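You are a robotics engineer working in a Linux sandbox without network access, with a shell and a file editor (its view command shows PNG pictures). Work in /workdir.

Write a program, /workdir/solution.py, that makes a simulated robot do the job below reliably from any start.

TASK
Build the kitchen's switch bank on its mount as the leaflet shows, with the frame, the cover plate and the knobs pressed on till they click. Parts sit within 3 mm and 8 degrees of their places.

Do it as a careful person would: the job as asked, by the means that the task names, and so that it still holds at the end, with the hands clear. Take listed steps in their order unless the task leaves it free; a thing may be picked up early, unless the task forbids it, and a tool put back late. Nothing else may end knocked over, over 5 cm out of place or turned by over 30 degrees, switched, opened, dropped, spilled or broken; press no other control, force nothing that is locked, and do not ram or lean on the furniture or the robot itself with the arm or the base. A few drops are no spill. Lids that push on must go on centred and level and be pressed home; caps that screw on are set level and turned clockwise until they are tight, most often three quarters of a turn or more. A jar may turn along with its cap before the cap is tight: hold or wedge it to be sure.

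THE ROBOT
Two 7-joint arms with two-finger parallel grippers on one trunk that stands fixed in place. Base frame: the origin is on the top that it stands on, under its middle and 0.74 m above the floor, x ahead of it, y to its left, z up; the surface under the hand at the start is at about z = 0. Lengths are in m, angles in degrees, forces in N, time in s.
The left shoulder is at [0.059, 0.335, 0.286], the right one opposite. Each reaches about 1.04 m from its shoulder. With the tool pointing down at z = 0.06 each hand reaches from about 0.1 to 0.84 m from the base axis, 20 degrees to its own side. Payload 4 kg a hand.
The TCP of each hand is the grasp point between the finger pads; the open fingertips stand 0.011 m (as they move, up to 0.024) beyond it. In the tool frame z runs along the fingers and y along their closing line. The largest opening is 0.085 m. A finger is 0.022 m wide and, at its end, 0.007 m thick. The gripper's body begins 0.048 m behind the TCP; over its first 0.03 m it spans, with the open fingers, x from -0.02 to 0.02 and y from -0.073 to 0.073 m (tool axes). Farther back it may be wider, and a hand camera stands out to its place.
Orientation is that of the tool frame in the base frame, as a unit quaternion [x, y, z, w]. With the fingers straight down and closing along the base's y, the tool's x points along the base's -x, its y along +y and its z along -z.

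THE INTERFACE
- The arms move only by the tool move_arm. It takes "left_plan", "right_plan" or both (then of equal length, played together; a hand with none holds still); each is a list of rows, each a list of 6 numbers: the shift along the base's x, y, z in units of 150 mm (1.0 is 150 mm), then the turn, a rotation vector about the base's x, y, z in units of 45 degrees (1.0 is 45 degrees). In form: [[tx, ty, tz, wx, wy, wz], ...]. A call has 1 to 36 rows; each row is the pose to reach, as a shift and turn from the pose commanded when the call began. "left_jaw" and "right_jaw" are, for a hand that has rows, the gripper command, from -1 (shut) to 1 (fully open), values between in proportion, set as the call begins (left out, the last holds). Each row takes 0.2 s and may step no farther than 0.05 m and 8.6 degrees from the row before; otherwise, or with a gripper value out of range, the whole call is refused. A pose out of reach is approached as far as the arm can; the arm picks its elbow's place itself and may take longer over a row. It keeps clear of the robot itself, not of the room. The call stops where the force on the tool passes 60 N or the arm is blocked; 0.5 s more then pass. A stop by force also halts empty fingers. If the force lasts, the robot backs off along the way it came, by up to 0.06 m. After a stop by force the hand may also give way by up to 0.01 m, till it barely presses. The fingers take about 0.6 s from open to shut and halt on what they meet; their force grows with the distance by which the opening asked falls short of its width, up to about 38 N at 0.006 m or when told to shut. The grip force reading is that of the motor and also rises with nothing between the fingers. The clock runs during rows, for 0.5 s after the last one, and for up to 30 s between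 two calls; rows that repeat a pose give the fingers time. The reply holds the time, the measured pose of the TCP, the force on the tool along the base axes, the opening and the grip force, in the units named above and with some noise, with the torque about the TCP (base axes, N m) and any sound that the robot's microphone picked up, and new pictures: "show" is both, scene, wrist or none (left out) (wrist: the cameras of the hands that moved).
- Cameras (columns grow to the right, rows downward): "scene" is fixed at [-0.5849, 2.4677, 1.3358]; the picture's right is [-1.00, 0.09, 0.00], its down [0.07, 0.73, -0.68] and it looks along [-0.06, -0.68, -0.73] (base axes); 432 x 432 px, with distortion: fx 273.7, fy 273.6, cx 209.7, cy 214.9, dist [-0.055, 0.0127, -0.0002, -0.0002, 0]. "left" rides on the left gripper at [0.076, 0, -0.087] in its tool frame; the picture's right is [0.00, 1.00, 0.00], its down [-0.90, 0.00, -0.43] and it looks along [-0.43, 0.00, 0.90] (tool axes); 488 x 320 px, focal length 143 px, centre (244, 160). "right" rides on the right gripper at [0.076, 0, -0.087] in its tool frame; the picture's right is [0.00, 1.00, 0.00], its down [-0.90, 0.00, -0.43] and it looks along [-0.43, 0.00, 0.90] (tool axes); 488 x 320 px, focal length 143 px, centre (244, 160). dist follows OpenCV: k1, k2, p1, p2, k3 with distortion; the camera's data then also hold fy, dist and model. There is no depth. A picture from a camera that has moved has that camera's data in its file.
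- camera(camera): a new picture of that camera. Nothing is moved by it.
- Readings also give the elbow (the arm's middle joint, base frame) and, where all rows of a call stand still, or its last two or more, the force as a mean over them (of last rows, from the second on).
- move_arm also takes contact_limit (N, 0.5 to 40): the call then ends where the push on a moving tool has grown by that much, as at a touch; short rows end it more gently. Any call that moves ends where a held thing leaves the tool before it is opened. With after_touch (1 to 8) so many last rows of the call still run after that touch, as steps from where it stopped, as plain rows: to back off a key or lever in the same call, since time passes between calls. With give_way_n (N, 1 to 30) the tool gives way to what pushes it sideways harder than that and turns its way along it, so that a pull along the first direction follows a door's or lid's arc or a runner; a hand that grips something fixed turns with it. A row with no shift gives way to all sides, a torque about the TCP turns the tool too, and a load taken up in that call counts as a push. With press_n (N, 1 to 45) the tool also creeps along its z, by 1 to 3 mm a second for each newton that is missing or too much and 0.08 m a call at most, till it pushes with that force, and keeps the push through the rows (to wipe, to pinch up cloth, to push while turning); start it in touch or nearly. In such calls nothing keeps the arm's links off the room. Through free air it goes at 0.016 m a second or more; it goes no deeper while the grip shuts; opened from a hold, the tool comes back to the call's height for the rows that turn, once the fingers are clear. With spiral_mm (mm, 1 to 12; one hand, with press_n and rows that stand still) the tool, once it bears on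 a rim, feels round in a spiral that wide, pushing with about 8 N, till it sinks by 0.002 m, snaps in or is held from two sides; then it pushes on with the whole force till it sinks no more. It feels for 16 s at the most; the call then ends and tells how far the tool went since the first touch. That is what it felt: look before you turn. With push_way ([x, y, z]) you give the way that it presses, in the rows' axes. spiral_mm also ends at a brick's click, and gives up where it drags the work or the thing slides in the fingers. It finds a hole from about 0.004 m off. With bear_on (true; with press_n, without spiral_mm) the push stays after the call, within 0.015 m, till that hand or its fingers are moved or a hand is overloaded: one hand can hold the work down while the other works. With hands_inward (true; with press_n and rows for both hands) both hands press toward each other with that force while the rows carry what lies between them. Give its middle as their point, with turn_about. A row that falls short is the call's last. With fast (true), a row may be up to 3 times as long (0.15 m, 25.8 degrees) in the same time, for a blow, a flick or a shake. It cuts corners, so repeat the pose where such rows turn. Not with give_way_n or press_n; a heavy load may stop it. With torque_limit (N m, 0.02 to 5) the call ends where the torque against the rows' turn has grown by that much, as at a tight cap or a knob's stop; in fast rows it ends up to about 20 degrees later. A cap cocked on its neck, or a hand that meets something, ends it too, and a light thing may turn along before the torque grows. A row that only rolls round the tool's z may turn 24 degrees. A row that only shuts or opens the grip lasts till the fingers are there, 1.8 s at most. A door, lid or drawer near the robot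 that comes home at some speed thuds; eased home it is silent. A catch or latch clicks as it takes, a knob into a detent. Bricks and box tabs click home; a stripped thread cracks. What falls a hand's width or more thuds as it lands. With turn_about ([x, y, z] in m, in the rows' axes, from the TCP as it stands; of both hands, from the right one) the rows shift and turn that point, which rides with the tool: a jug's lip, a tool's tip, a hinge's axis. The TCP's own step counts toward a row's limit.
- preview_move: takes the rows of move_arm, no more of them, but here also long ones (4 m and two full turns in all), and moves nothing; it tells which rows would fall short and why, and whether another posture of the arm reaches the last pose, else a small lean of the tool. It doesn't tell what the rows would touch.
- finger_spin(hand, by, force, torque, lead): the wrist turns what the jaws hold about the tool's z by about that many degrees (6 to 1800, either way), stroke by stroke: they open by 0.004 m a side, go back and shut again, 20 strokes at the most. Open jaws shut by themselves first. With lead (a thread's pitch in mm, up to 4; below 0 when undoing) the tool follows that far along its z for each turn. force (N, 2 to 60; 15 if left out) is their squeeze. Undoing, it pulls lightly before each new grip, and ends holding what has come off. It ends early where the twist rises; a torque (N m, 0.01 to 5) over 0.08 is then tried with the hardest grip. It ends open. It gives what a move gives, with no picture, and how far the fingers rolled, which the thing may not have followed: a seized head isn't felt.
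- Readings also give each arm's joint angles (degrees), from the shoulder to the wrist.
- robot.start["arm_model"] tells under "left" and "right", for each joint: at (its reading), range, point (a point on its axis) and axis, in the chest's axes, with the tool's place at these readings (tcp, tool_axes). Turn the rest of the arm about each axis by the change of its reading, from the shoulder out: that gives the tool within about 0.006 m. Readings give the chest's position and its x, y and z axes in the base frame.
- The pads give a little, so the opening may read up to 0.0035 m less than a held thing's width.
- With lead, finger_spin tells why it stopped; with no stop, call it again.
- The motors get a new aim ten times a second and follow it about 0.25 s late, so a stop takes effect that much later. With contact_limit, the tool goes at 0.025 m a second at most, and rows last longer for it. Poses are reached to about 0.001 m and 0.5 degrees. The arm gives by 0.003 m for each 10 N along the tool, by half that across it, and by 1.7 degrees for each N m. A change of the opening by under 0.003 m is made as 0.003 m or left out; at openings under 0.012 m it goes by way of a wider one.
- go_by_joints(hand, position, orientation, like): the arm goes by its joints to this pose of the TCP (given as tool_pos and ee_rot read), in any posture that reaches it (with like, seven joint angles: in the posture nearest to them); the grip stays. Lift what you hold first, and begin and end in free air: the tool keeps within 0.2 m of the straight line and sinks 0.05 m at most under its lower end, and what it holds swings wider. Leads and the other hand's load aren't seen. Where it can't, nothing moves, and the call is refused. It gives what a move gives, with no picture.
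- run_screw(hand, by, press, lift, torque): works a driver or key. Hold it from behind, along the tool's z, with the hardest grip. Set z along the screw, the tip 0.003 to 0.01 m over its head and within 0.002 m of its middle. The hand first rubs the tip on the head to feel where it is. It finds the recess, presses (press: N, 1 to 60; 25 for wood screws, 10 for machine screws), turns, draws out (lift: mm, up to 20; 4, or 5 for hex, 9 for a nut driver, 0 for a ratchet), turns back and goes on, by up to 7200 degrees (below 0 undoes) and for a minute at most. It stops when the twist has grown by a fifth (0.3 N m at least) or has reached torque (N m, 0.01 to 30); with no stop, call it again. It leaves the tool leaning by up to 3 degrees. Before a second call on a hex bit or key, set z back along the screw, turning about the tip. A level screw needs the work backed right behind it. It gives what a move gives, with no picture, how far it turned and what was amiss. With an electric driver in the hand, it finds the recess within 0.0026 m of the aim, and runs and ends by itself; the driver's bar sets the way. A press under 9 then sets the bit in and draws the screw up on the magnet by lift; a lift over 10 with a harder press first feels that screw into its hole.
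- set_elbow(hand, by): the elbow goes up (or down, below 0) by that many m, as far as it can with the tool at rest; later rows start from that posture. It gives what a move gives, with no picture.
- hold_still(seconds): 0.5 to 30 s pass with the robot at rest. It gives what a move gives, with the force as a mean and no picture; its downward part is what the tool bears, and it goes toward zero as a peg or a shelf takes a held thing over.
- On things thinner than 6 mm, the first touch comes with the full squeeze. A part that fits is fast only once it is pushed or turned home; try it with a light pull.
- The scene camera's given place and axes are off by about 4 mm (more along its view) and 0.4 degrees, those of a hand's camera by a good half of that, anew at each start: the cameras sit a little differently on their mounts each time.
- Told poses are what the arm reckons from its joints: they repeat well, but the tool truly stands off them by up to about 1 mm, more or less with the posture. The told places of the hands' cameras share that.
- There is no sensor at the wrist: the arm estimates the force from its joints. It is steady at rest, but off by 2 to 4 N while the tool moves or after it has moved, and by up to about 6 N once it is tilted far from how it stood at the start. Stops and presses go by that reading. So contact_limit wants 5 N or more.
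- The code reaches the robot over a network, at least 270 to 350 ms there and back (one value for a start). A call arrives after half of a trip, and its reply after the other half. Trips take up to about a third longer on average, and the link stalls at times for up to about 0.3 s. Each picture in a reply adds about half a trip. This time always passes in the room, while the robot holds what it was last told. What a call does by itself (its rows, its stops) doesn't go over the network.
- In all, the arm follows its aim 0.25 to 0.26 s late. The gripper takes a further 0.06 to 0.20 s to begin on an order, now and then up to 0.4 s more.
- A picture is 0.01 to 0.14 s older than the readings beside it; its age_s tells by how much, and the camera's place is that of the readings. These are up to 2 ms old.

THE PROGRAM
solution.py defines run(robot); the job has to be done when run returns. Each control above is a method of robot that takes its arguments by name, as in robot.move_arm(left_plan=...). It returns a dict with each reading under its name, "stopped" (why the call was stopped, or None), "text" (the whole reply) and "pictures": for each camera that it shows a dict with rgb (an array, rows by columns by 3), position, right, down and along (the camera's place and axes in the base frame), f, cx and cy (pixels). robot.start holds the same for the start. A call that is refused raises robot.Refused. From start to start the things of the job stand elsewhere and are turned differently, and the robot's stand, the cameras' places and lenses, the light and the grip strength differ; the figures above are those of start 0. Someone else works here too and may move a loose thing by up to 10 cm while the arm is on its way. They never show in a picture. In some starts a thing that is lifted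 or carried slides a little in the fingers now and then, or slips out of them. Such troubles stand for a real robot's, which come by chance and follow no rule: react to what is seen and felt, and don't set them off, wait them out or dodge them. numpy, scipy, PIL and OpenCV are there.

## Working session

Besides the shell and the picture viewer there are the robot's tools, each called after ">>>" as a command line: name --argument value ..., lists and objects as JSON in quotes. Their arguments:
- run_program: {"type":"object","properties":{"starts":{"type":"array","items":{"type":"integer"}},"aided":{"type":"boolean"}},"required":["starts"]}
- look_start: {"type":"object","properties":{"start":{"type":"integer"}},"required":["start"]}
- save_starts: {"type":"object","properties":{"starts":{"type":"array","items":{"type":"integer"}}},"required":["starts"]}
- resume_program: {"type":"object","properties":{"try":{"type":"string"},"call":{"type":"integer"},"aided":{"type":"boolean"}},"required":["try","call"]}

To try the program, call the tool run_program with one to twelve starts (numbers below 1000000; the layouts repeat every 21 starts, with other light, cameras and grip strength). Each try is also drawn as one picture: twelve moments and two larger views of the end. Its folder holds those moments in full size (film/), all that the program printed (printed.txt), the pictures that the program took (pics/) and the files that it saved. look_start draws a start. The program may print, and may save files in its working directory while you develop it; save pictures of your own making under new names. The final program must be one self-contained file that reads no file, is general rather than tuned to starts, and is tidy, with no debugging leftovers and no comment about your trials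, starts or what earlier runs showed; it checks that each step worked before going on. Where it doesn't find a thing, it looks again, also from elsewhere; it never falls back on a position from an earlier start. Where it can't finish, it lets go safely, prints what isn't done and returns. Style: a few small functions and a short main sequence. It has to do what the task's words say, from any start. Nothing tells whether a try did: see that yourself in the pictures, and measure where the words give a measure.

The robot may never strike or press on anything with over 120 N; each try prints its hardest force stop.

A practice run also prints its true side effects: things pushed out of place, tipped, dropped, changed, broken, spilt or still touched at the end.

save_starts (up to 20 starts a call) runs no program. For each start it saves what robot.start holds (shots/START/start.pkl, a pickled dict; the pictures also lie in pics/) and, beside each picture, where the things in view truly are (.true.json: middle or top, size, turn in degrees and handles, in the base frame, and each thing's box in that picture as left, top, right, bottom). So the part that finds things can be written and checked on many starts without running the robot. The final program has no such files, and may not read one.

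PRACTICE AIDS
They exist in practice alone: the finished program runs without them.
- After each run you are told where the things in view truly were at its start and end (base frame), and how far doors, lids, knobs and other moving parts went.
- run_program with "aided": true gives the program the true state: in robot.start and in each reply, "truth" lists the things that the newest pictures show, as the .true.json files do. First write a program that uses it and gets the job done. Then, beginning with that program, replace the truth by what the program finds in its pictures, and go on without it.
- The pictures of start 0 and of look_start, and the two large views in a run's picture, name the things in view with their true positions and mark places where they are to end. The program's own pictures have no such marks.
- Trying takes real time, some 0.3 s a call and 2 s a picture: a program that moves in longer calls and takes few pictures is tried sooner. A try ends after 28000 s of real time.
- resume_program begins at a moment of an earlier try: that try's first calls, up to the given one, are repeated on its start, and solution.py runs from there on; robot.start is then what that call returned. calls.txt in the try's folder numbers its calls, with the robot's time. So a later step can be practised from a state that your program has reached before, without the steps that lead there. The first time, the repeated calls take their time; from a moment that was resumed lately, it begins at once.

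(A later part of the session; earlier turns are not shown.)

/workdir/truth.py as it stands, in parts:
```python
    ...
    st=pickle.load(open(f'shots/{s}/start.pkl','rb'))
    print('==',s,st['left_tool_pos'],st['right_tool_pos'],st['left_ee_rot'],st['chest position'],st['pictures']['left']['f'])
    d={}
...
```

View /workdir/v/a.png

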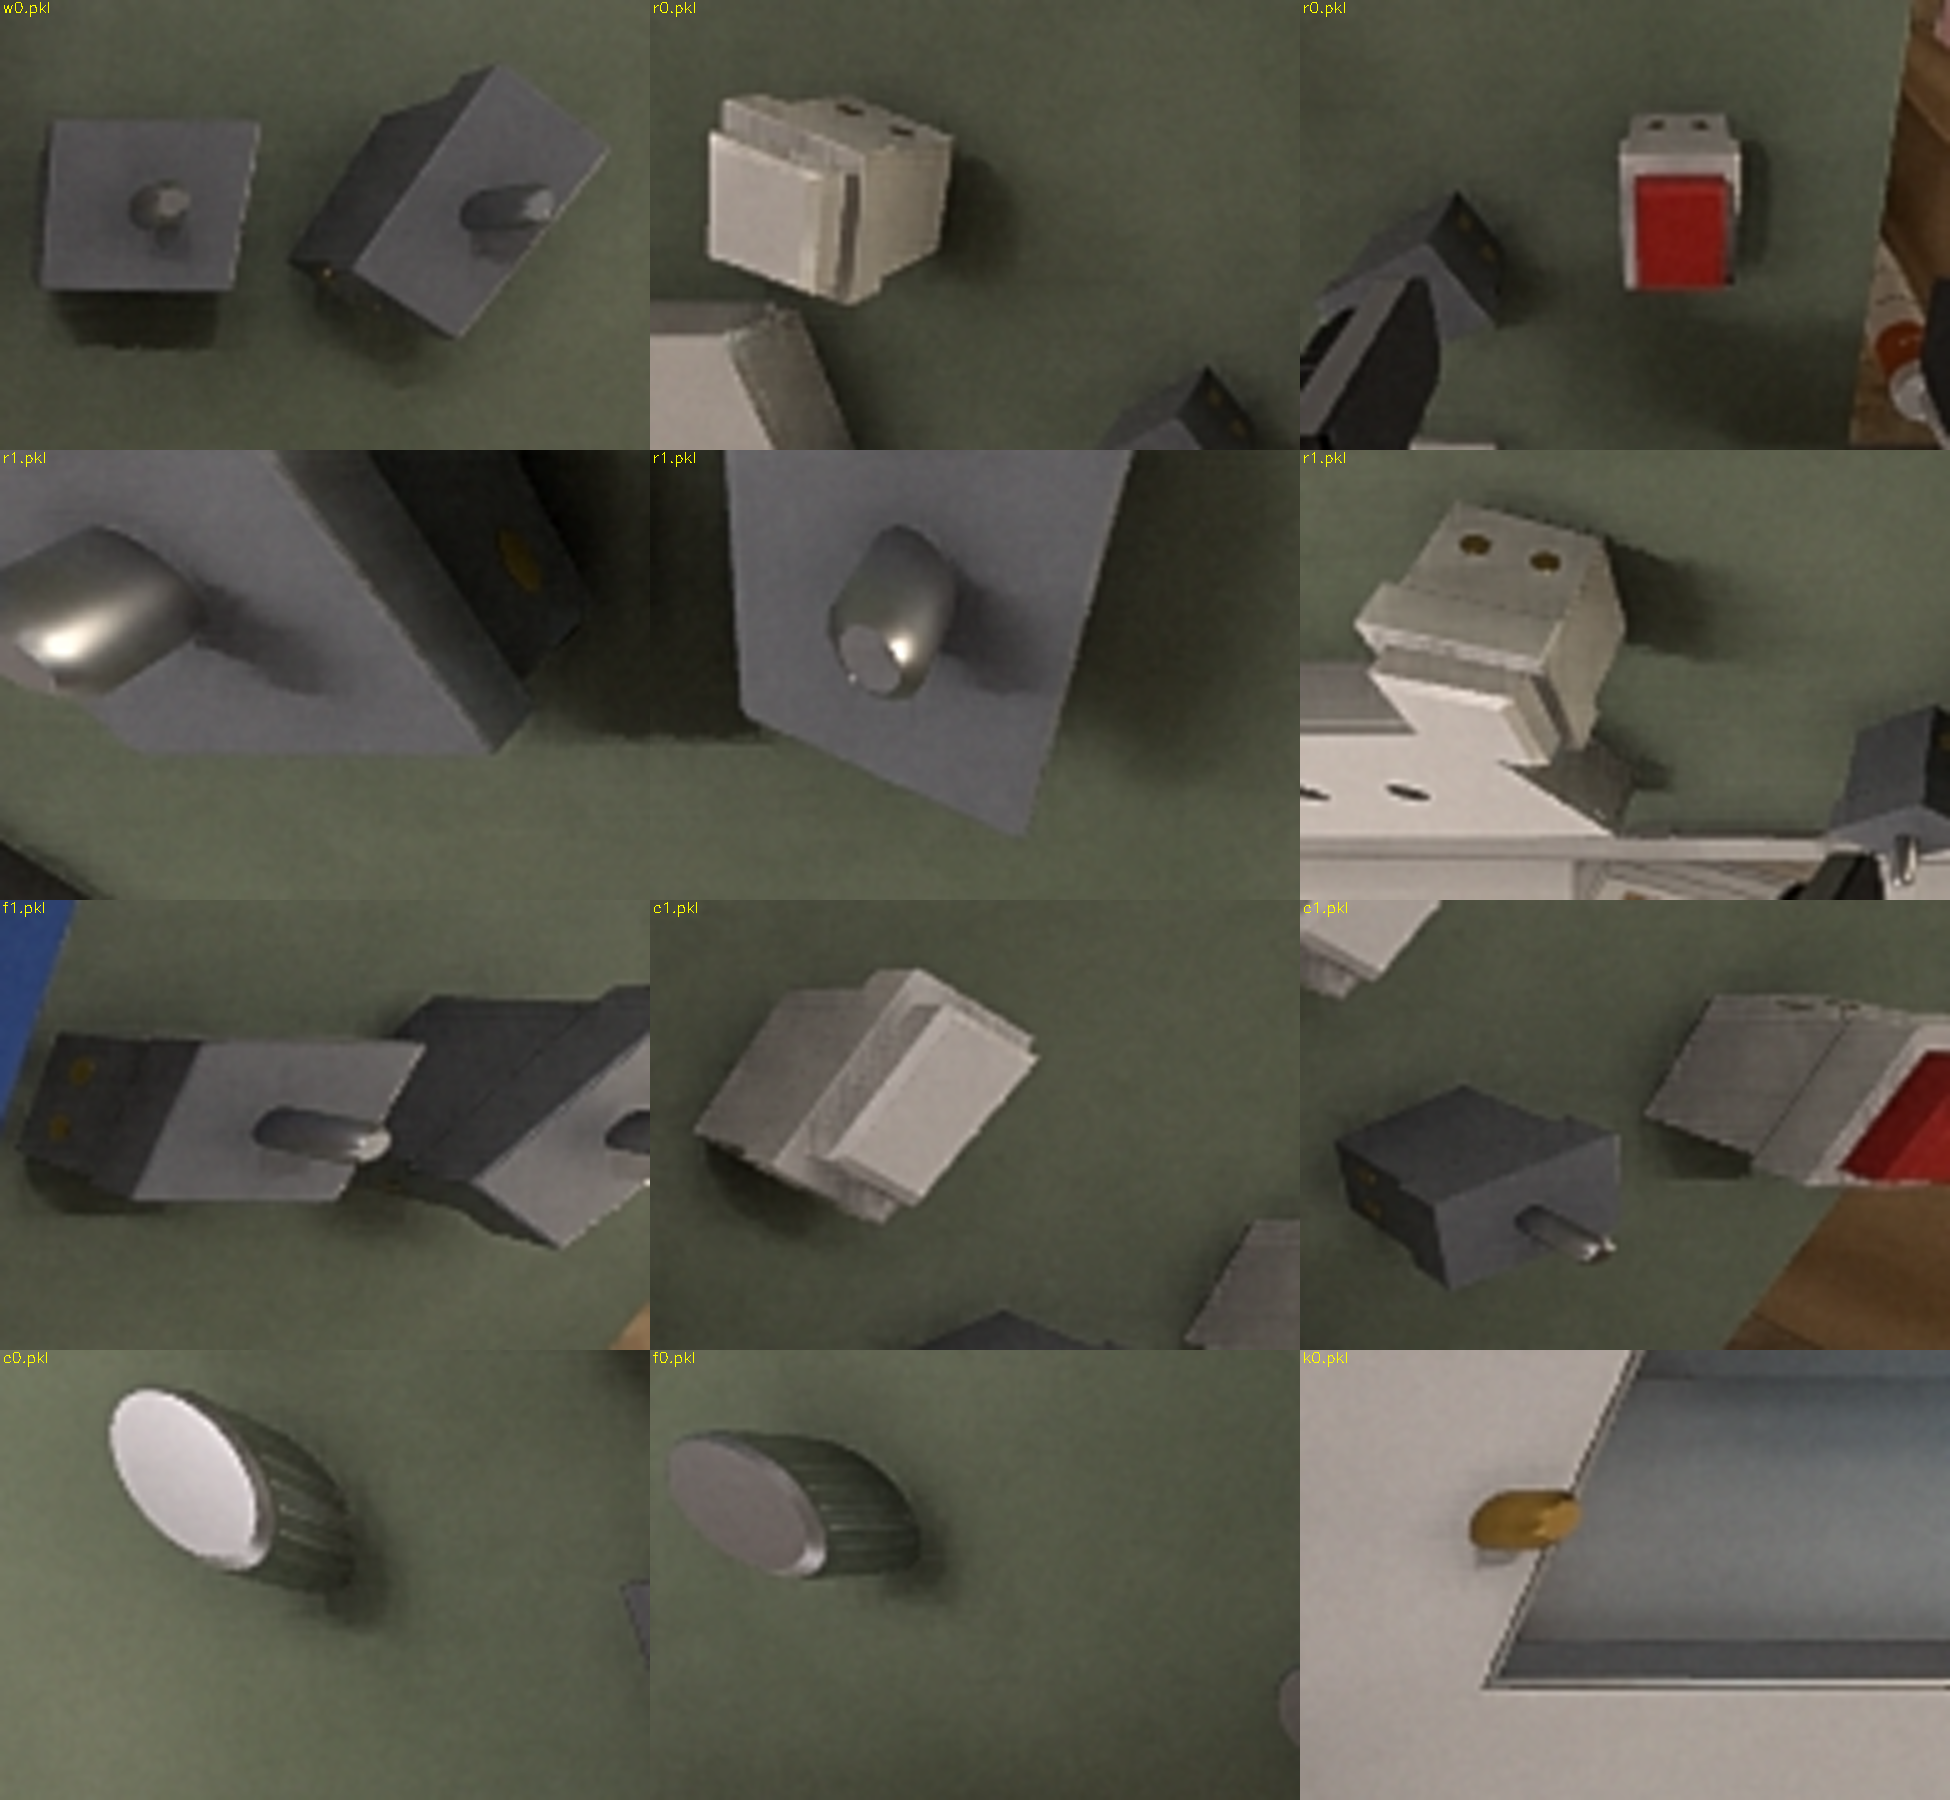

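```bash
cd /workdir; cat > geo.py <<'E'
import pickle,numpy as np,cv2
def load(f): return pickle.load(open(f,'rb'))['pic']
def proj(p,X):
    d=np.asarray(X)-p['position']; z=d@p['along']
    return np.stack([p['cx']-.5+p['f']*(d@p['right'])/z,p['cy']-.5+p['f']*(d@p['down'])/z],-1)
def rect(p,x0,x1,y0,y1,z,res):
    xs=np.arange(x0,x1,res);ys=np.arange(y0,y1,res)
    X=np.stack(np.broadcast_arrays(xs[:,None],ys[None,:],z),-1)
    uv=proj(p,X).astype(np.float32)
    return cv2.remap(p['rgb'],uv[...,0],uv[...,1],cv2.INTER_CUBIC)
def grid(im,x0,y0,res,step=0.01):
    im=np.ascontiguousarray(im[:,:,::-1])
    for x in np.arange(np.ceil(x0/step)*step,x0+im.shape[0]*res,step):
        r=int(round((x-x0)/res)); cv2.line(im,(0,r),(8,r),(0,255,255)); cv2.putText(im,'%d'%round(x*1000),(10,r+4),0,0.35,(0,255,255))
    for y in np.arange(np.ceil(y0/step)*step,y0+im.shape[1]*res,step):
        c=int(round((y-y0)/res)); cv2.line(im,(c,0),(c,8),(0,255,255)); cv2.putText(im,'%d'%round(y*1000),(c-10,20),0,0.35,(0,255,255))
    return im
E
python3 - <<'E'
from geo import *
P={n:load(f'runs/004_start0/{n}.pkl') for n in 'over m0 m1 m2 m3 f0 f1 c0 c1 w0 d0 d1 k0'.split()}
for z in np.arange(0.034,0.06,0.002):
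    A=[rect(P[n],0.195,0.225,0.3,0.42,z,0.0005).astype(float).mean(2) for n in('m0','m1','m2')]
    print(round(z,3),[round(np.corrcoef(A[0].ravel(),a.ravel())[0,1],3) for a in A[1:]],round(np.corrcoef(A[1].ravel(),A[2].ravel())[0,1],3))
E
```

```text
0.034 [np.float64(0.632), np.float64(0.679)] 0.894
0.036 [np.float64(0.742), np.float64(0.78)] 0.953
0.038 [np.float64(0.861), np.float64(0.913)] 0.885
0.04 [np.float64(0.849), np.float64(0.939)] 0.823
0.042 [np.float64(0.771), np.float64(0.818)] 0.84
0.044 [np.float64(0.673), np.float64(0.695)] 0.844
0.046 [np.float64(0.64), np.float64(0.642)] 0.824
0.048 [np.float64(0.615), np.float64(0.605)] 0.842
0.05 [np.float64(0.576), np.float64(0.569)] 0.84
0.052 [np.float64(0.513), np.float64(0.525)] 0.834
0.054 [np.float64(0.432), np.float64(0.449)] 0.838
0.056 [np.float64(0.385), np.float64(0.396)] 0.849
0.058 [np.float64(0.377), np.float64(0.384)] 0.829
```

```bash
cd /workdir; python3 - <<'E'
from geo import *
P={n:load(f'runs/004_start0/{n}.pkl') for n in 'over m0 m1 m2 m3 f0 f1 c0 c1 w0 d0 d1 k0'.split()}
res=0.00022
a=grid(rect(P['m2'],0.19,0.315,0.15,0.53,0.039,res),0.19,0.15,res)
b=grid(rect(P['c0'],0.30,0.39,0.15,0.53,0.008,res),0.30,0.15,res)
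c=grid(rect(P['c1'],0.405,0.485,0.15,0.53,0.021,res),0.405,0.15,res)
cv2.imwrite('v/a.png',np.vstack([a,b,c]))
E
```

```text
(no output)
```

View /workdir/v/a.png

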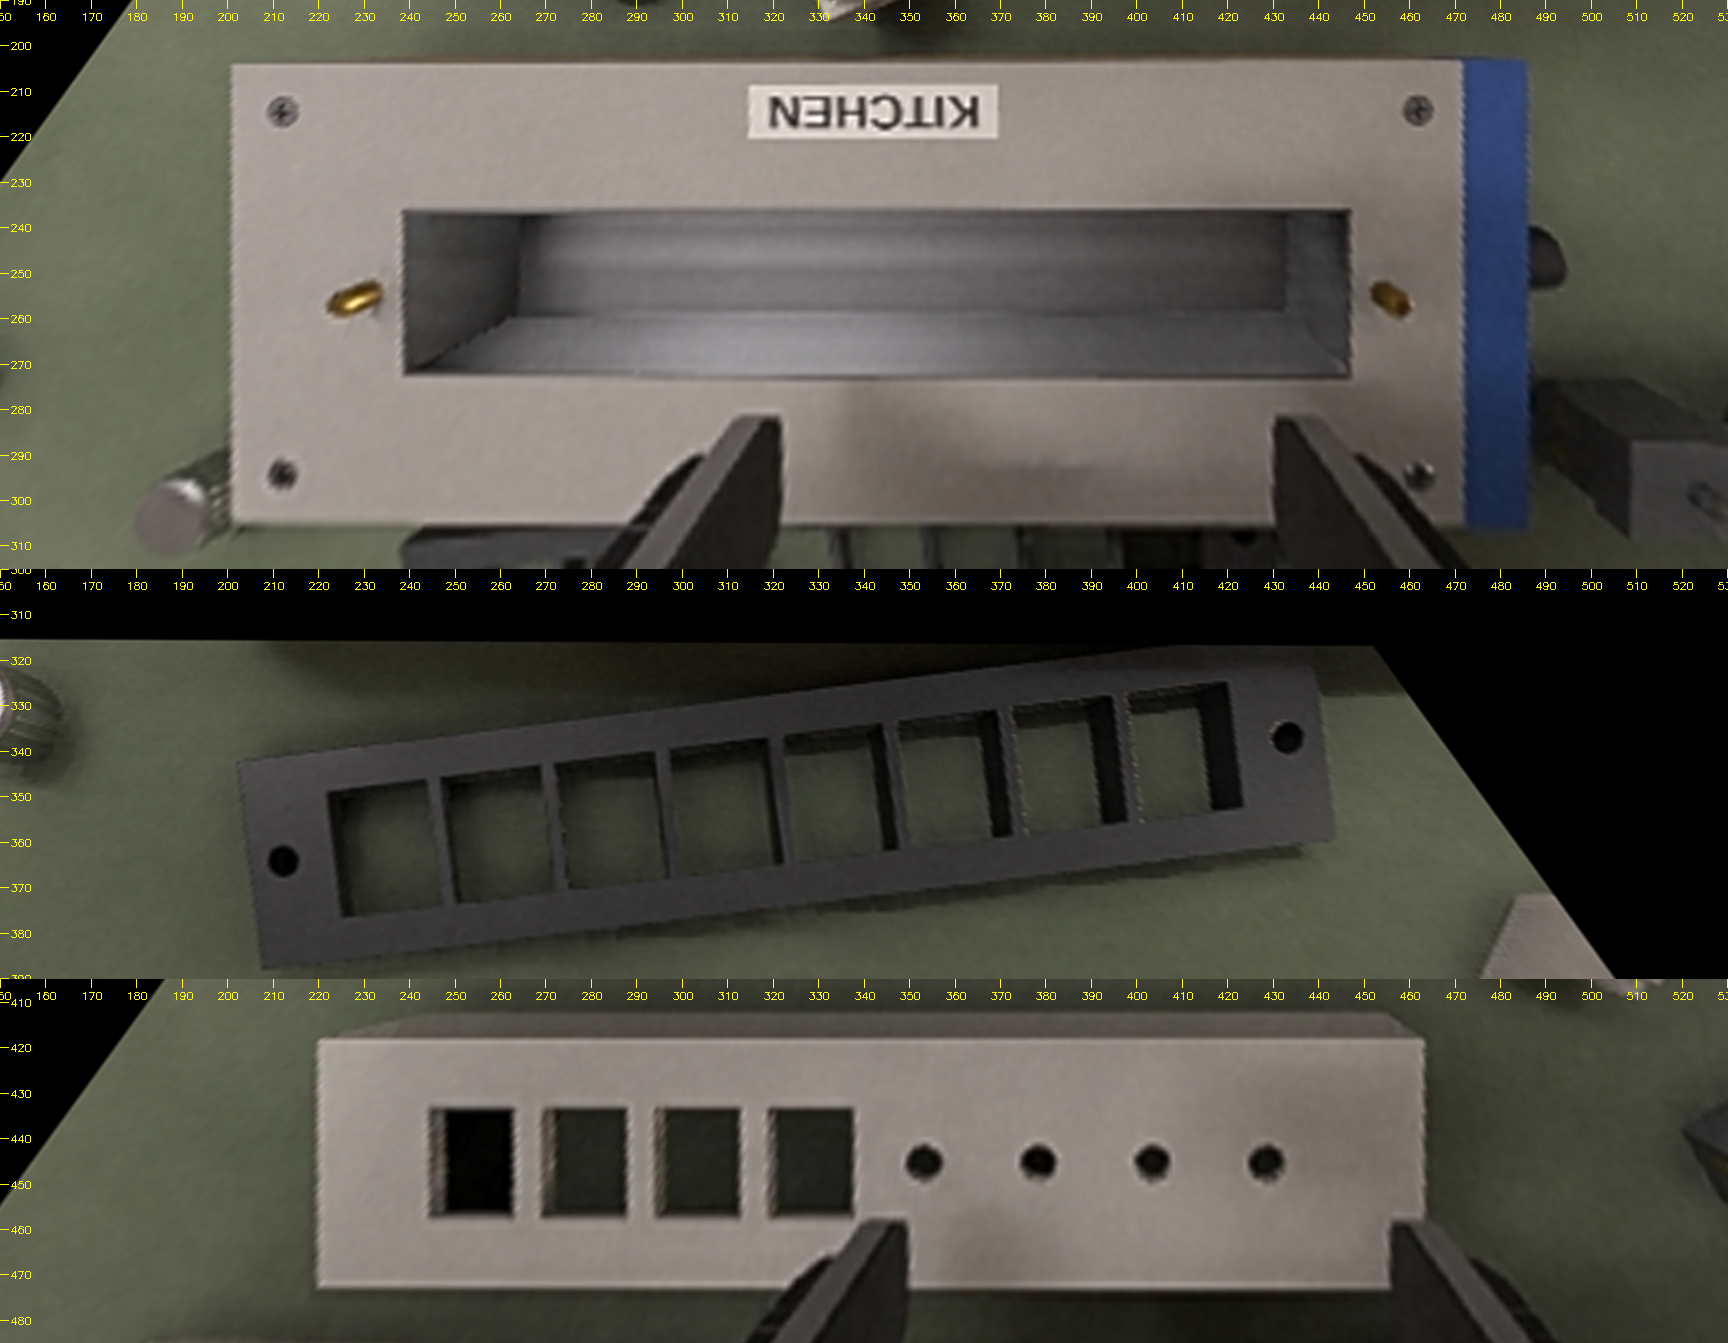

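```bash
cd /workdir; cat > devfit.py <<'E'
import pickle,numpy as np,cv2
from scipy.spatial.transform import Rotation as Rot
from scipy.optimize import least_squares
from scipy.ndimage import map_coordinates
class View:
    def __init__(s,f):
        d=pickle.load(open(f,'rb')); p=d['pic']; s.name=f
        s.rgb=p['rgb']; s.im=cv2.GaussianBlur(p['rgb'].astype(np.float32),(0,0),0.5)
        R=np.array([p['right'],p['down'],p['along']]); s.R=Rot.from_matrix(R).as_matrix(); s.t=np.array(p['position']); s.f=p['f']; s.c=np.array([p['cx']-.5,p['cy']-.5])
    def cam(s,k):
        return Rot.from_rotvec(k[3:6]).as_matrix()@s.R, s.t+s.R.T@k[:3]
    def proj(s,X,k):
        R,t=s.cam(k); d=(X-t)@R.T
        return s.c+s.f*(1+k[6])*d[:,:2]/np.maximum(d[:,2:],1e-3)
def seg(a,b,n):
    a=np.array(a,float);b=np.array(b,float);u=(np.arange(n)+1)/(n+1)
    return np.c_[a+u[:,None]*(b-a),np.tile((b-a)/np.linalg.norm(b-a),(n,1))]
def rectl(cx,cy,lx,ly,z,nx,ny):
    c=[(cx-lx/2,cy-ly/2,z),(cx+lx/2,cy-ly/2,z),(cx+lx/2,cy+ly/2,z),(cx-lx/2,cy+ly/2,z)]
    return np.vstack([seg(c[i],c[(i+1)%4],(nx,ny)[i%2]) for i in range(4)])
def circ(cx,cy,r,z,n):
    a=np.arange(n)*2*np.pi/n
    return np.c_[cx+r*np.cos(a),cy+r*np.sin(a),z+0*a,-np.sin(a),np.cos(a),0*a]
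def place(M,x,y,yaw):
    R=Rot.from_euler('z',yaw).as_matrix()
    return np.c_[M[:,:3]@R.T+[x,y,0],M[:,3:]@R.T]
def fingers(uv):
    u=np.abs(uv[:,0]-243.5); v=uv[:,1]
    return (v>235)|((v>176)&(u>42)&(u<70+(v-176)*1.6))
def match(v,M,k,r):
    uv=v.proj(M[:,:3],k); t=v.proj(M[:,:3]+1e-3*M[:,3:],k)-uv
    t/=np.linalg.norm(t,axis=1)[:,None]+1e-9; n=np.c_[-t[:,1],t[:,0]]
    s=np.arange(-r-1,r+1.01,0.25)
    P=uv[:,None]+s[None,:,None]*n[:,None]
    prof=sum(cv2.remap(v.im,(P[...,0]+o*t[:,:1]).astype(np.float32),(P[...,1]+o*t[:,1:]).astype(np.float32),cv2.INTER_CUBIC) for o in(-1,0,1))/3
    g=np.linalg.norm(prof[:,4:]-prof[:,:-4],axis=2); s=s[2:-2]
    i=np.argmax(g[:,1:-1],1)+1; a=np.arange(len(M))
    y0,y1,y2=g[a,i-1],g[a,i],g[a,i+1]
    off=s[i]+0.125*(y0-y2)/np.minimum(y0-2*y1+y2,-1e-6)
    R,c=v.cam(k)
    ok=(y1>6)&(y1>=y0)&(y1>=y2)&(uv[:,0]>4)&(uv[:,0]<483)&(uv[:,1]>4)&~fingers(uv)&(((M[:,:3]-c)@R[2])>0.02)
    return ok,uv+off[:,None]*n,n
def bundle(views,model,p0,k0,free,radii=(4,3,2,1.5,1.5),fixk=False,kf=False):
    p=dict(p0);k=np.array(k0,float)
    for r in radii:
        obs=[]
        for v in views:
            M=model(p,v.cam(k)[1]); vis=M[:,6]>0 if M.shape[1]>6 else np.ones(len(M),bool)
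            ok,m,n=match(v,M[:,:6],k,r); obs.append((ok&vis,m,n))
        def res(x):
            q=dict(p);q.update(zip(free,x[7:]));kk=k if fixk else x[:7]
            out=[((v.proj(model(q,v.cam(kk)[1])[ok,:3],kk)-m[ok])*n[ok]).sum(1) for v,(ok,m,n) in zip(views,obs)]
            return np.concatenate(out+[x[:3]/0.02,x[3:6]/0.04,[x[6]/(0.1 if kf else 1e-5)],(x[7:]-[p0[f] for f in free])/0.05])
        s=least_squares(res,np.r_[k,[p[f] for f in free]],loss='cauchy',f_scale=0.3,x_scale=1e-3,max_nfev=20)
        if not fixk:k=s.x[:7]
        p.update(zip(free,s.x[7:]))
    print('n',len(s.fun),'med',np.median(np.abs(s.fun)).round(3),'k',(k[:3]*1e3).round(2),np.degrees(k[3:6]).round(3),k[6].round(4))
    print({f:round(float(p[f]*1e3),2) for f in free})
    return p,k
def draw(v,M,k,sc=3,crop=None):
    im=cv2.resize(v.rgb[:,:,::-1],None,fx=sc,fy=sc,interpolation=cv2.INTER_CUBIC)
    if M.shape[1]>6:M=M[M[:,6]>0]
    for u in (v.proj(M[:,:3],k)+.5)*sc-.5:
        if np.abs(u).max()<1e4: cv2.circle(im,(int(round(u[0])),int(round(u[1]))),0 if sc<5 else 1,(0,0,255),-1)
    return im if crop is None else im[crop[1]*sc:crop[3]*sc,crop[0]*sc:crop[2]*sc]
E
cat > m1.py <<'E'
from devfit import *
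V={n:View(f'runs/004_start0/{n}.pkl') for n in 'over m0 m1 m2 m3 f0 f1 c0 c1 w0 d0 d1 r0 r1 k0'.split()}
def model(p,c):
    mt=np.vstack([rectl(0,0,p['ow'],p['ol'],p['h'],8,40),seg((-p['w']/2,p['e0'],p['h']),(-p['w']/2,p['e1'],p['h']),40),seg((p['w']/2,p['e0'],p['h']),(p['w']/2,p['e1'],p['h']),40),
       seg((-p['w']/2,p['e0'],p['h']),(p['w']/2,p['e0'],p['h']),20),seg((-p['w']/2,p['e1'],p['h']),(p['w']/2,p['e1'],p['h']),20),seg((-p['w']/2,p['e2'],p['h2']),(p['w']/2,p['e2'],p['h2']),20)]
       +[circ(a*p['sx'],b*p['sy']+p['s0'],p['sr'],p['h'],8) for a in(-1,1) for b in(-1,1)])
    fr=np.vstack([rectl(0,0,p['fw'],p['fl'],p['fh'],8,40)]+[rectl(0,(i-3.5)*p['pitch'],p['ww'],p['wl'],p['fh'],5,4) for i in range(8)]+[circ(0,b*p['peg'],p['hr'],p['fh'],8) for b in(-1,1)])
    cv=np.vstack([rectl(0,0,p['cw'],p['cl'],p['ch'],8,40)]+[rectl(0,(i-3.5)*p['pitch'],p['vw'],p['vl'],p['ch'],5,4) for i in range(4)]+[circ(0,(i-3.5)*p['pitch'],p['vr'],p['ch'],8) for i in range(4,8)])
    return np.vstack([place(mt,p['mx'],p['my'],p['ma']),place(fr,p['fx'],p['fy'],p['fa']),place(cv,p['cx'],p['cy'],p['ca'])])
p=dict(ow=.037,ol=.212,h=.038,h2=.039,w=.103,e0=-.144,e1=.131,e2=.145,sx=.041,sy=.127,s0=-.006,sr=.0033,mx=.2545,my=.3425,ma=0,
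 fw=.048,fl=.244,fh=.008,pitch=.026,ww=.028,wl=.0225,peg=.114,hr=.0035,fx=.349,fy=.322,fa=np.radians(7),cw=.057,cl=.253,ch=.021,vw=.025,vl=.019,vr=.004,cx=.447,cy=.337,ca=0)
k=np.array([0,-0.0015,-0.003,0,0,0,0.])
vs=list(V.values())
p,k=bundle(vs,model,p,k,['h','mx','my','ma','fx','fy','fa','cx','cy','ca'],radii=(5,4,3,3))
p,k=bundle(vs,model,p,k,list(p),radii=(3,2,2,1.5,1.5))
pickle.dump((p,k),open('m1.pk','wb'))
p2,k2=bundle(vs,model,p,k,list(p),radii=(1.5,1.5),kf=True)
cv2.imwrite('v/a.png',np.vstack([np.hstack([draw(V[n],model(p,0),k,2,(0,0,488,240)) for n in r]) for r in (('m0','m2'),('c0','f1'))]))
E
time python3 m1.py
```

```text
n 5163 med 0.326 k [-1.71  2.4  -3.32] [-0.069  0.38   0.041] 0.0
{'h': 40.38, 'mx': 256.75, 'my': 339.78, 'ma': -0.56, 'fx': 350.68, 'fy': 320.68, 'fa': 119.17, 'cx': 448.27, 'cy': 336.06, 'ca': 0.49}
n 5097 med 0.182 k [-0.6   0.75 -2.71] [-0.051  0.381  0.033] 0.0
{'ow': 38.05, 'ol': 213.9, 'h': 38.93, 'h2': 39.34, 'w': 103.99, 'e0': -145.99, 'e1': 132.09, 'e2': 146.32, 'sx': 41.05, 'sy': 128.1, 's0': -6.09, 'sr': 3.28, 'mx': 255.16, 'my': 339.96, 'ma': -0.46, 'fw': 47.87, 'fl': 244.22, 'fh': 6.61, 'pitch': 25.99, 'ww': 28.98, 'wl': 23.08, 'peg': 114.14, 'hr': 3.35, 'fx': 349.53, 'fy': 321.77, 'fa': 119.0, 'cw': 57.21, 'cl': 253.21, 'ch': 19.59, 'vw': 25.33, 'vl': 19.38, 'vr': 3.82, 'cx': 447.22, 'cy': 337.12, 'ca': 0.51}
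n 5098 med 0.18 k [-0.58  0.66 -2.82] [-0.035  0.385  0.032] 0.0011
{'ow': 38.02, 'ol': 213.86, 'h': 38.88, 'h2': 39.28, 'w': 103.97, 'e0': -145.97, 'e1': 132.07, 'e2': 146.32, 'sx': 41.04, 'sy': 128.09, 's0': -6.08, 'sr': 3.28, 'mx': 255.13, 'my': 339.96, 'ma': -0.47, 'fw': 47.88, 'fl': 244.21, 'fh': 6.54, 'pitch': 25.99, 'ww': 28.99, 'wl': 23.08, 'peg': 114.14, 'hr': 3.35, 'fx': 349.51, 'fy': 321.78, 'fa': 118.96, 'cw': 57.21, 'cl': 253.21, 'ch': 19.52, 'vw': 25.35, 'vl': 19.37, 'vr': 3.83, 'cx': 447.21, 'cy': 337.12, 'ca': 0.46}
real	1m8.654s
user	1m17.599s
sys	0m0.136s
```

View /workdir/v/a.png

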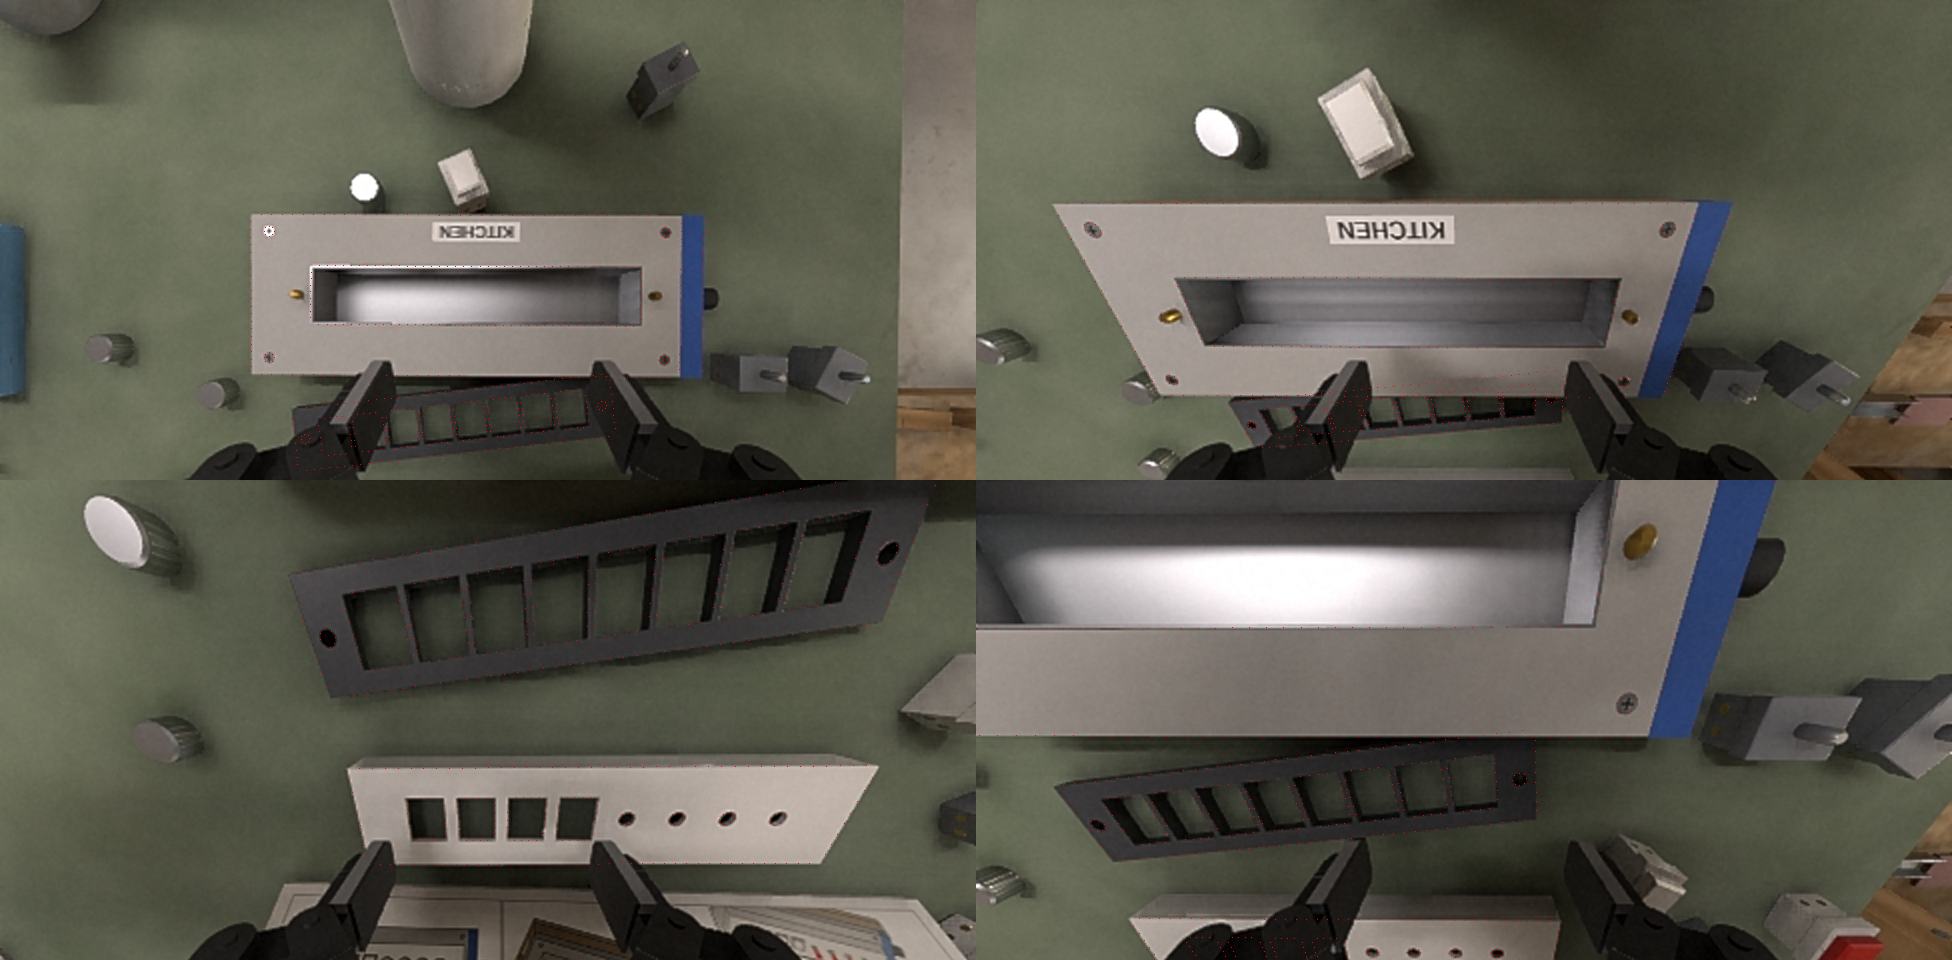

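```bash
cd /workdir; cat >> devfit.py <<'E'
def prism(poly,z0,z1,c,n=5,smooth=False):
    """edges w/ visibility flag; c camera in object frame"""
    poly=np.array(poly,float);out=[];m=len(poly)
    e=np.roll(poly,-1,0)-poly; nr=np.c_[e[:,1],-e[:,0]]
    front=((c[:2]-poly)*nr).sum(1)>0
    for i in range(m):
        a,b=poly[i],poly[(i+1)%m]
        for S,vis in((seg([*a,z1],[*b,z1],n),front[i] or c[2]>z1),(seg([*a,z0],[*b,z0],n),front[i] or c[2]<z0),
                     (seg([*a,z0],[*a,z1],4),(front[i]!=front[i-1]) if smooth else (front[i] or front[i-1]))):
            out.append(np.c_[S,np.full(len(S),vis)])
    return np.vstack(out)
def hidden(P,c,lo,hi):
    d=c-P
    with np.errstate(divide='ignore',invalid='ignore'):
        a=(np.array(lo)+1e-4-P)/d;b=(np.array(hi)-1e-4-P)/d
    t0=np.minimum(a,b).max(1);t1=np.maximum(a,b).min(1)
    return (t1>np.maximum(t0,0))
def rp(a,b): return [(-a/2,-b/2),(a/2,-b/2),(a/2,b/2),(-a/2,b/2)]
def cp(r,n=16): return [(r*np.cos(t),r*np.sin(t)) for t in np.arange(n)*2*np.pi/n]
E
cat > m2.py <<'E'
from devfit import *
V={n:View(f'runs/004_start0/{n}.pkl') for n in 'm0 m1 m2 f0 f1 c0 c1 w0 d0 d1 r0 r1 r2 k0'.split()}
p,k=pickle.load(open('m1.pk','rb'))
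dz=0.0013
def obj(parts,x,y,a,c):
    R=Rot.from_euler('z',a).as_matrix(); cl=R.T@(c-[x,y,-dz])
    M=np.vstack([prism(pl,z0,z1,cl,5 if len(pl)==4 else 1,len(pl)>4) for pl,z0,z1 in parts])
    for pl,z0,z1 in parts:
        s=1 if len(pl)==4 else .75
        M[hidden(M[:,:3],cl,[*np.min(pl,0)*s,z0],[*np.max(pl,0)*s,z1]),6]=0
    M=np.c_[place(M[:,:6],x,y,a),M[:,6]];M[:,2]-=dz
    return M
def dim(p,c):
    parts=[(rp(p['bx'],p['by']),0,p['z0']),(rp(p['fx'],p['fy']),p['z0'],p['z1']),(cp(p['r'],8),p['z1'],p['z2'])]
    return np.vstack([obj(parts,p[f'x{i}'],p[f'y{i}'],p[f'a{i}'],c) for i in range(3)])
def sw(p,c):
    parts=[(rp(p['bx'],p['by']),0,p['z0']),(rp(p['fx'],p['fy']),p['z0'],p['z1']),(rp(p['rx'],p['ry']),p['z1'],p['z2'])]
    return np.vstack([obj(parts,p[f'x{i}'],p[f'y{i}'],p[f'a{i}'],c) for i in range(3)])
def kn(p,c):
    return np.vstack([obj([(cp(p['r']),0,p['z'])],p[f'x{i}'],p[f'y{i}'],0,c) for i in range(3)])
def pos(L):
    d={}
    for i,(x,y,a) in enumerate(L): d.update({f'x{i}':x,f'y{i}':y,f'a{i}':np.radians(a)})
    return d
pd=dict(bx=.022,by=.028,z0=.022,z1=.028,fx=.024,fy=.032,r=.003,z2=.043,**pos([(.307,.588,62),(.307,.535,-1),(.451,.556,30)]))
ps=dict(bx=.022,by=.028,z0=.022,z1=.028,fx=.024,fy=.032,rx=.018,ry=.024,z2=.037,**pos([(.388,.499,-114),(.174,.331,-66),(.428,.617,90)]))
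pk=dict(r=.0105,z=.014,**pos([(.174,.256,0),(.407,.115,0),(.328,.141,0)]))
sel=lambda s:[V[n] for n in s.split()]
pd,_=bundle(sel('m0 m2 f1 c1 w0 d0 d1 r0 r1 r2'),dim,pd,k,list(pd),radii=(3,2,1.5),fixk=True)
ps,_=bundle(sel('m0 m1 m2 c1 w0 r0 r1 r2'),sw,ps,k,list(ps),radii=(3,2,1.5),fixk=True)
pk,_=bundle(sel('m0 m1 m2 f0 c0 k0'),kn,pk,k,list(pk),radii=(3,2,1.5),fixk=True)
def D(n,f,p,crop): return draw(V[n],f(p,V[n].cam(k)[1]),k,6,crop)
cv2.imwrite('v/a.png',np.vstack([np.hstack([D('f1',dim,pd,(378,80,488,160)),D('c1',dim,pd,(340,125,450,205)),D('r1',dim,pd,(130,0,240,80))]),
 np.hstack([D('r0',sw,ps,(80,90,190,170)),D('r1',sw,ps,(80,100,190,180)),D('c1',sw,ps,(310,70,420,150))]),
 np.hstack([D('r1',sw,ps,(200,130,310,210)),D('c0',kn,pk,(20,0,130,80)),D('f0',kn,pk,(0,60,110,140))])]))
E
time python3 m2.py
```

```text
n 1235 med 0.326 k [-0.6   0.75 -2.71] [-0.051  0.381  0.033] 0.0
{'bx': 21.32, 'by': 27.3, 'z0': 22.9, 'z1': 30.99, 'fx': 23.59, 'fy': 31.83, 'r': 2.84, 'z2': 43.25, 'x0': 307.21, 'y0': 587.67, 'a0': 1093.55, 'x1': 306.89, 'y1': 534.78, 'a1': -11.26, 'x2': 450.84, 'y2': 556.01, 'a2': 525.02}
n 971 med 0.262 k [-0.6   0.75 -2.71] [-0.051  0.381  0.033] 0.0
{'bx': 21.52, 'by': 27.41, 'z0': 23.06, 'z1': 31.23, 'fx': 23.74, 'fy': 31.71, 'rx': 18.1, 'ry': 23.92, 'z2': 36.77, 'x0': 387.99, 'y0': 498.92, 'a0': -1981.16, 'x1': 174.33, 'y1': 330.63, 'a1': -1157.75, 'x2': 428.07, 'y2': 617.66, 'a2': 1584.16}
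n 339 med 0.35 k [-0.6   0.75 -2.71] [-0.051  0.381  0.033] 0.0
{'r': 10.58, 'z': 13.14, 'x0': 173.99, 'y0': 255.88, 'a0': 0.0, 'x1': 407.43, 'y1': 115.69, 'a1': -0.0, 'x2': 328.37, 'y2': 141.39, 'a2': 0.0}
real	1m41.838s
user	1m49.442s
sys	0m0.142s
```

View /workdir/v/a.png

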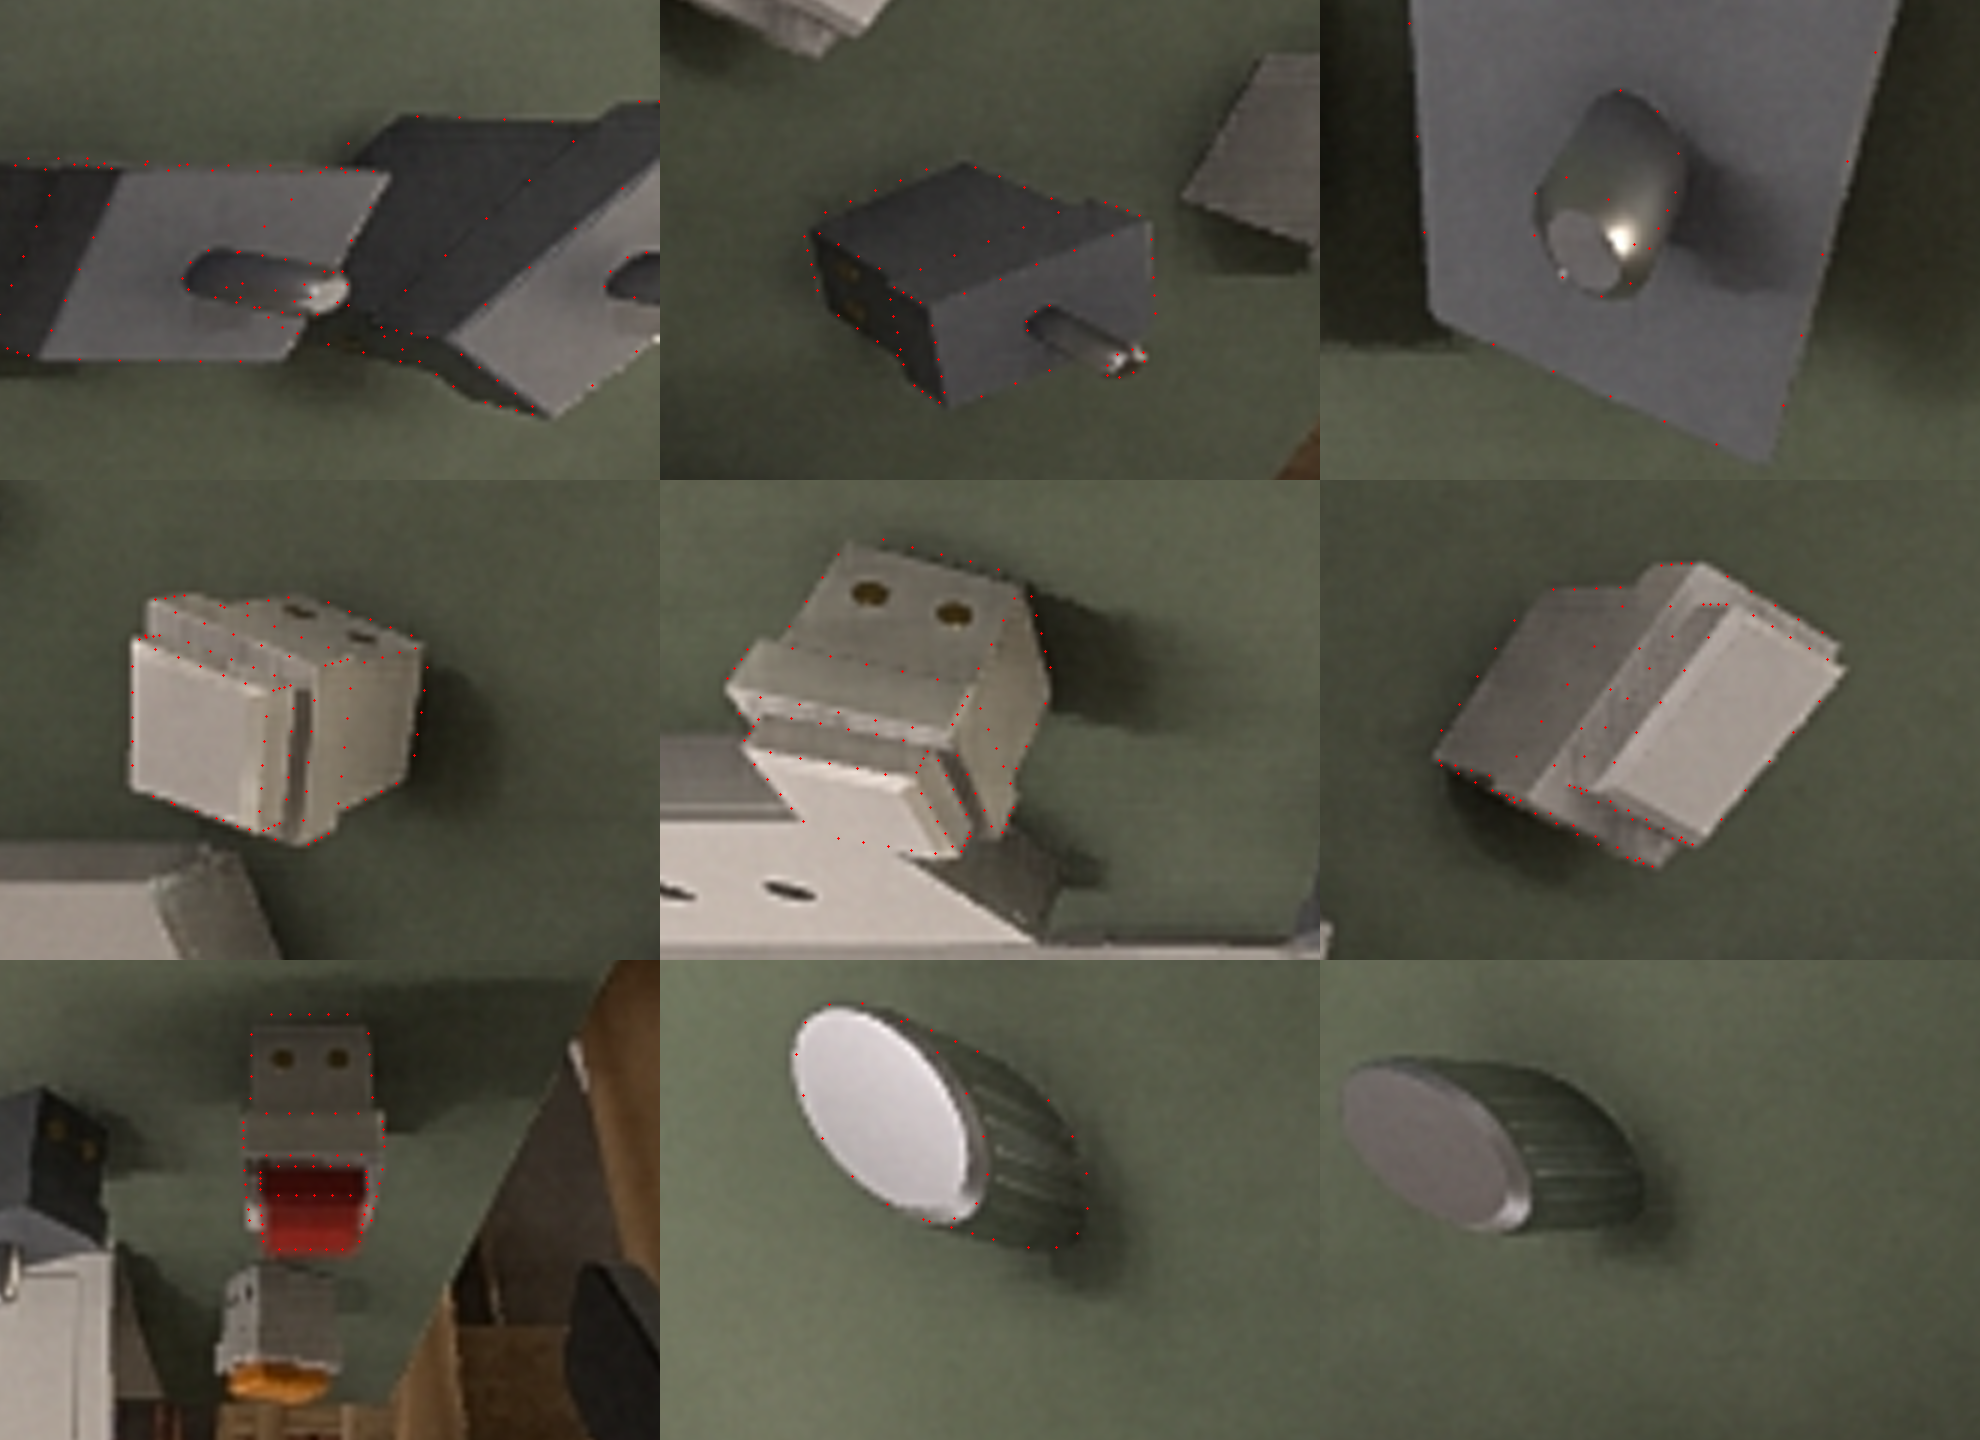

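```bash
cd /workdir; python3 - <<'E'
import pickle,numpy as np,cv2
from geo import *
ims=[]
for s in range(20):
    p=pickle.load(open(f'shots/{s}/start.pkl','rb'))['pictures']['scene']
    uv=proj(p,np.array([0.15,0.1,0.25]));u,v=uv.astype(int)
    im=cv2.copyMakeBorder(p['rgb'][:,:,::-1],100,100,100,100,0)[v+100-70:v+100+70,u+100-80:u+100+80]
    if s<3 or s%5==0: print(s,p['position'])
    if im.shape[:2]!=(140,160): im=np.zeros((140,160,3),np.uint8)
    ims.append(cv2.resize(im,None,fx=3,fy=3,interpolation=cv2.INTER_CUBIC))
cv2.imwrite('v/a.png',np.vstack([np.hstack(ims[i*4:i*4+4]) for i in range(2)]))
E
```

```text
0 [-0.5849  2.4677  1.3358]
1 [-1.1564  2.5095  1.1003]
2 [-0.986   2.1596  1.5017]
5 [-1.032   2.3264  1.3779]
10 [-1.3355  2.2287  1.4341]
15 [-0.6871  2.9565  0.5024]
```

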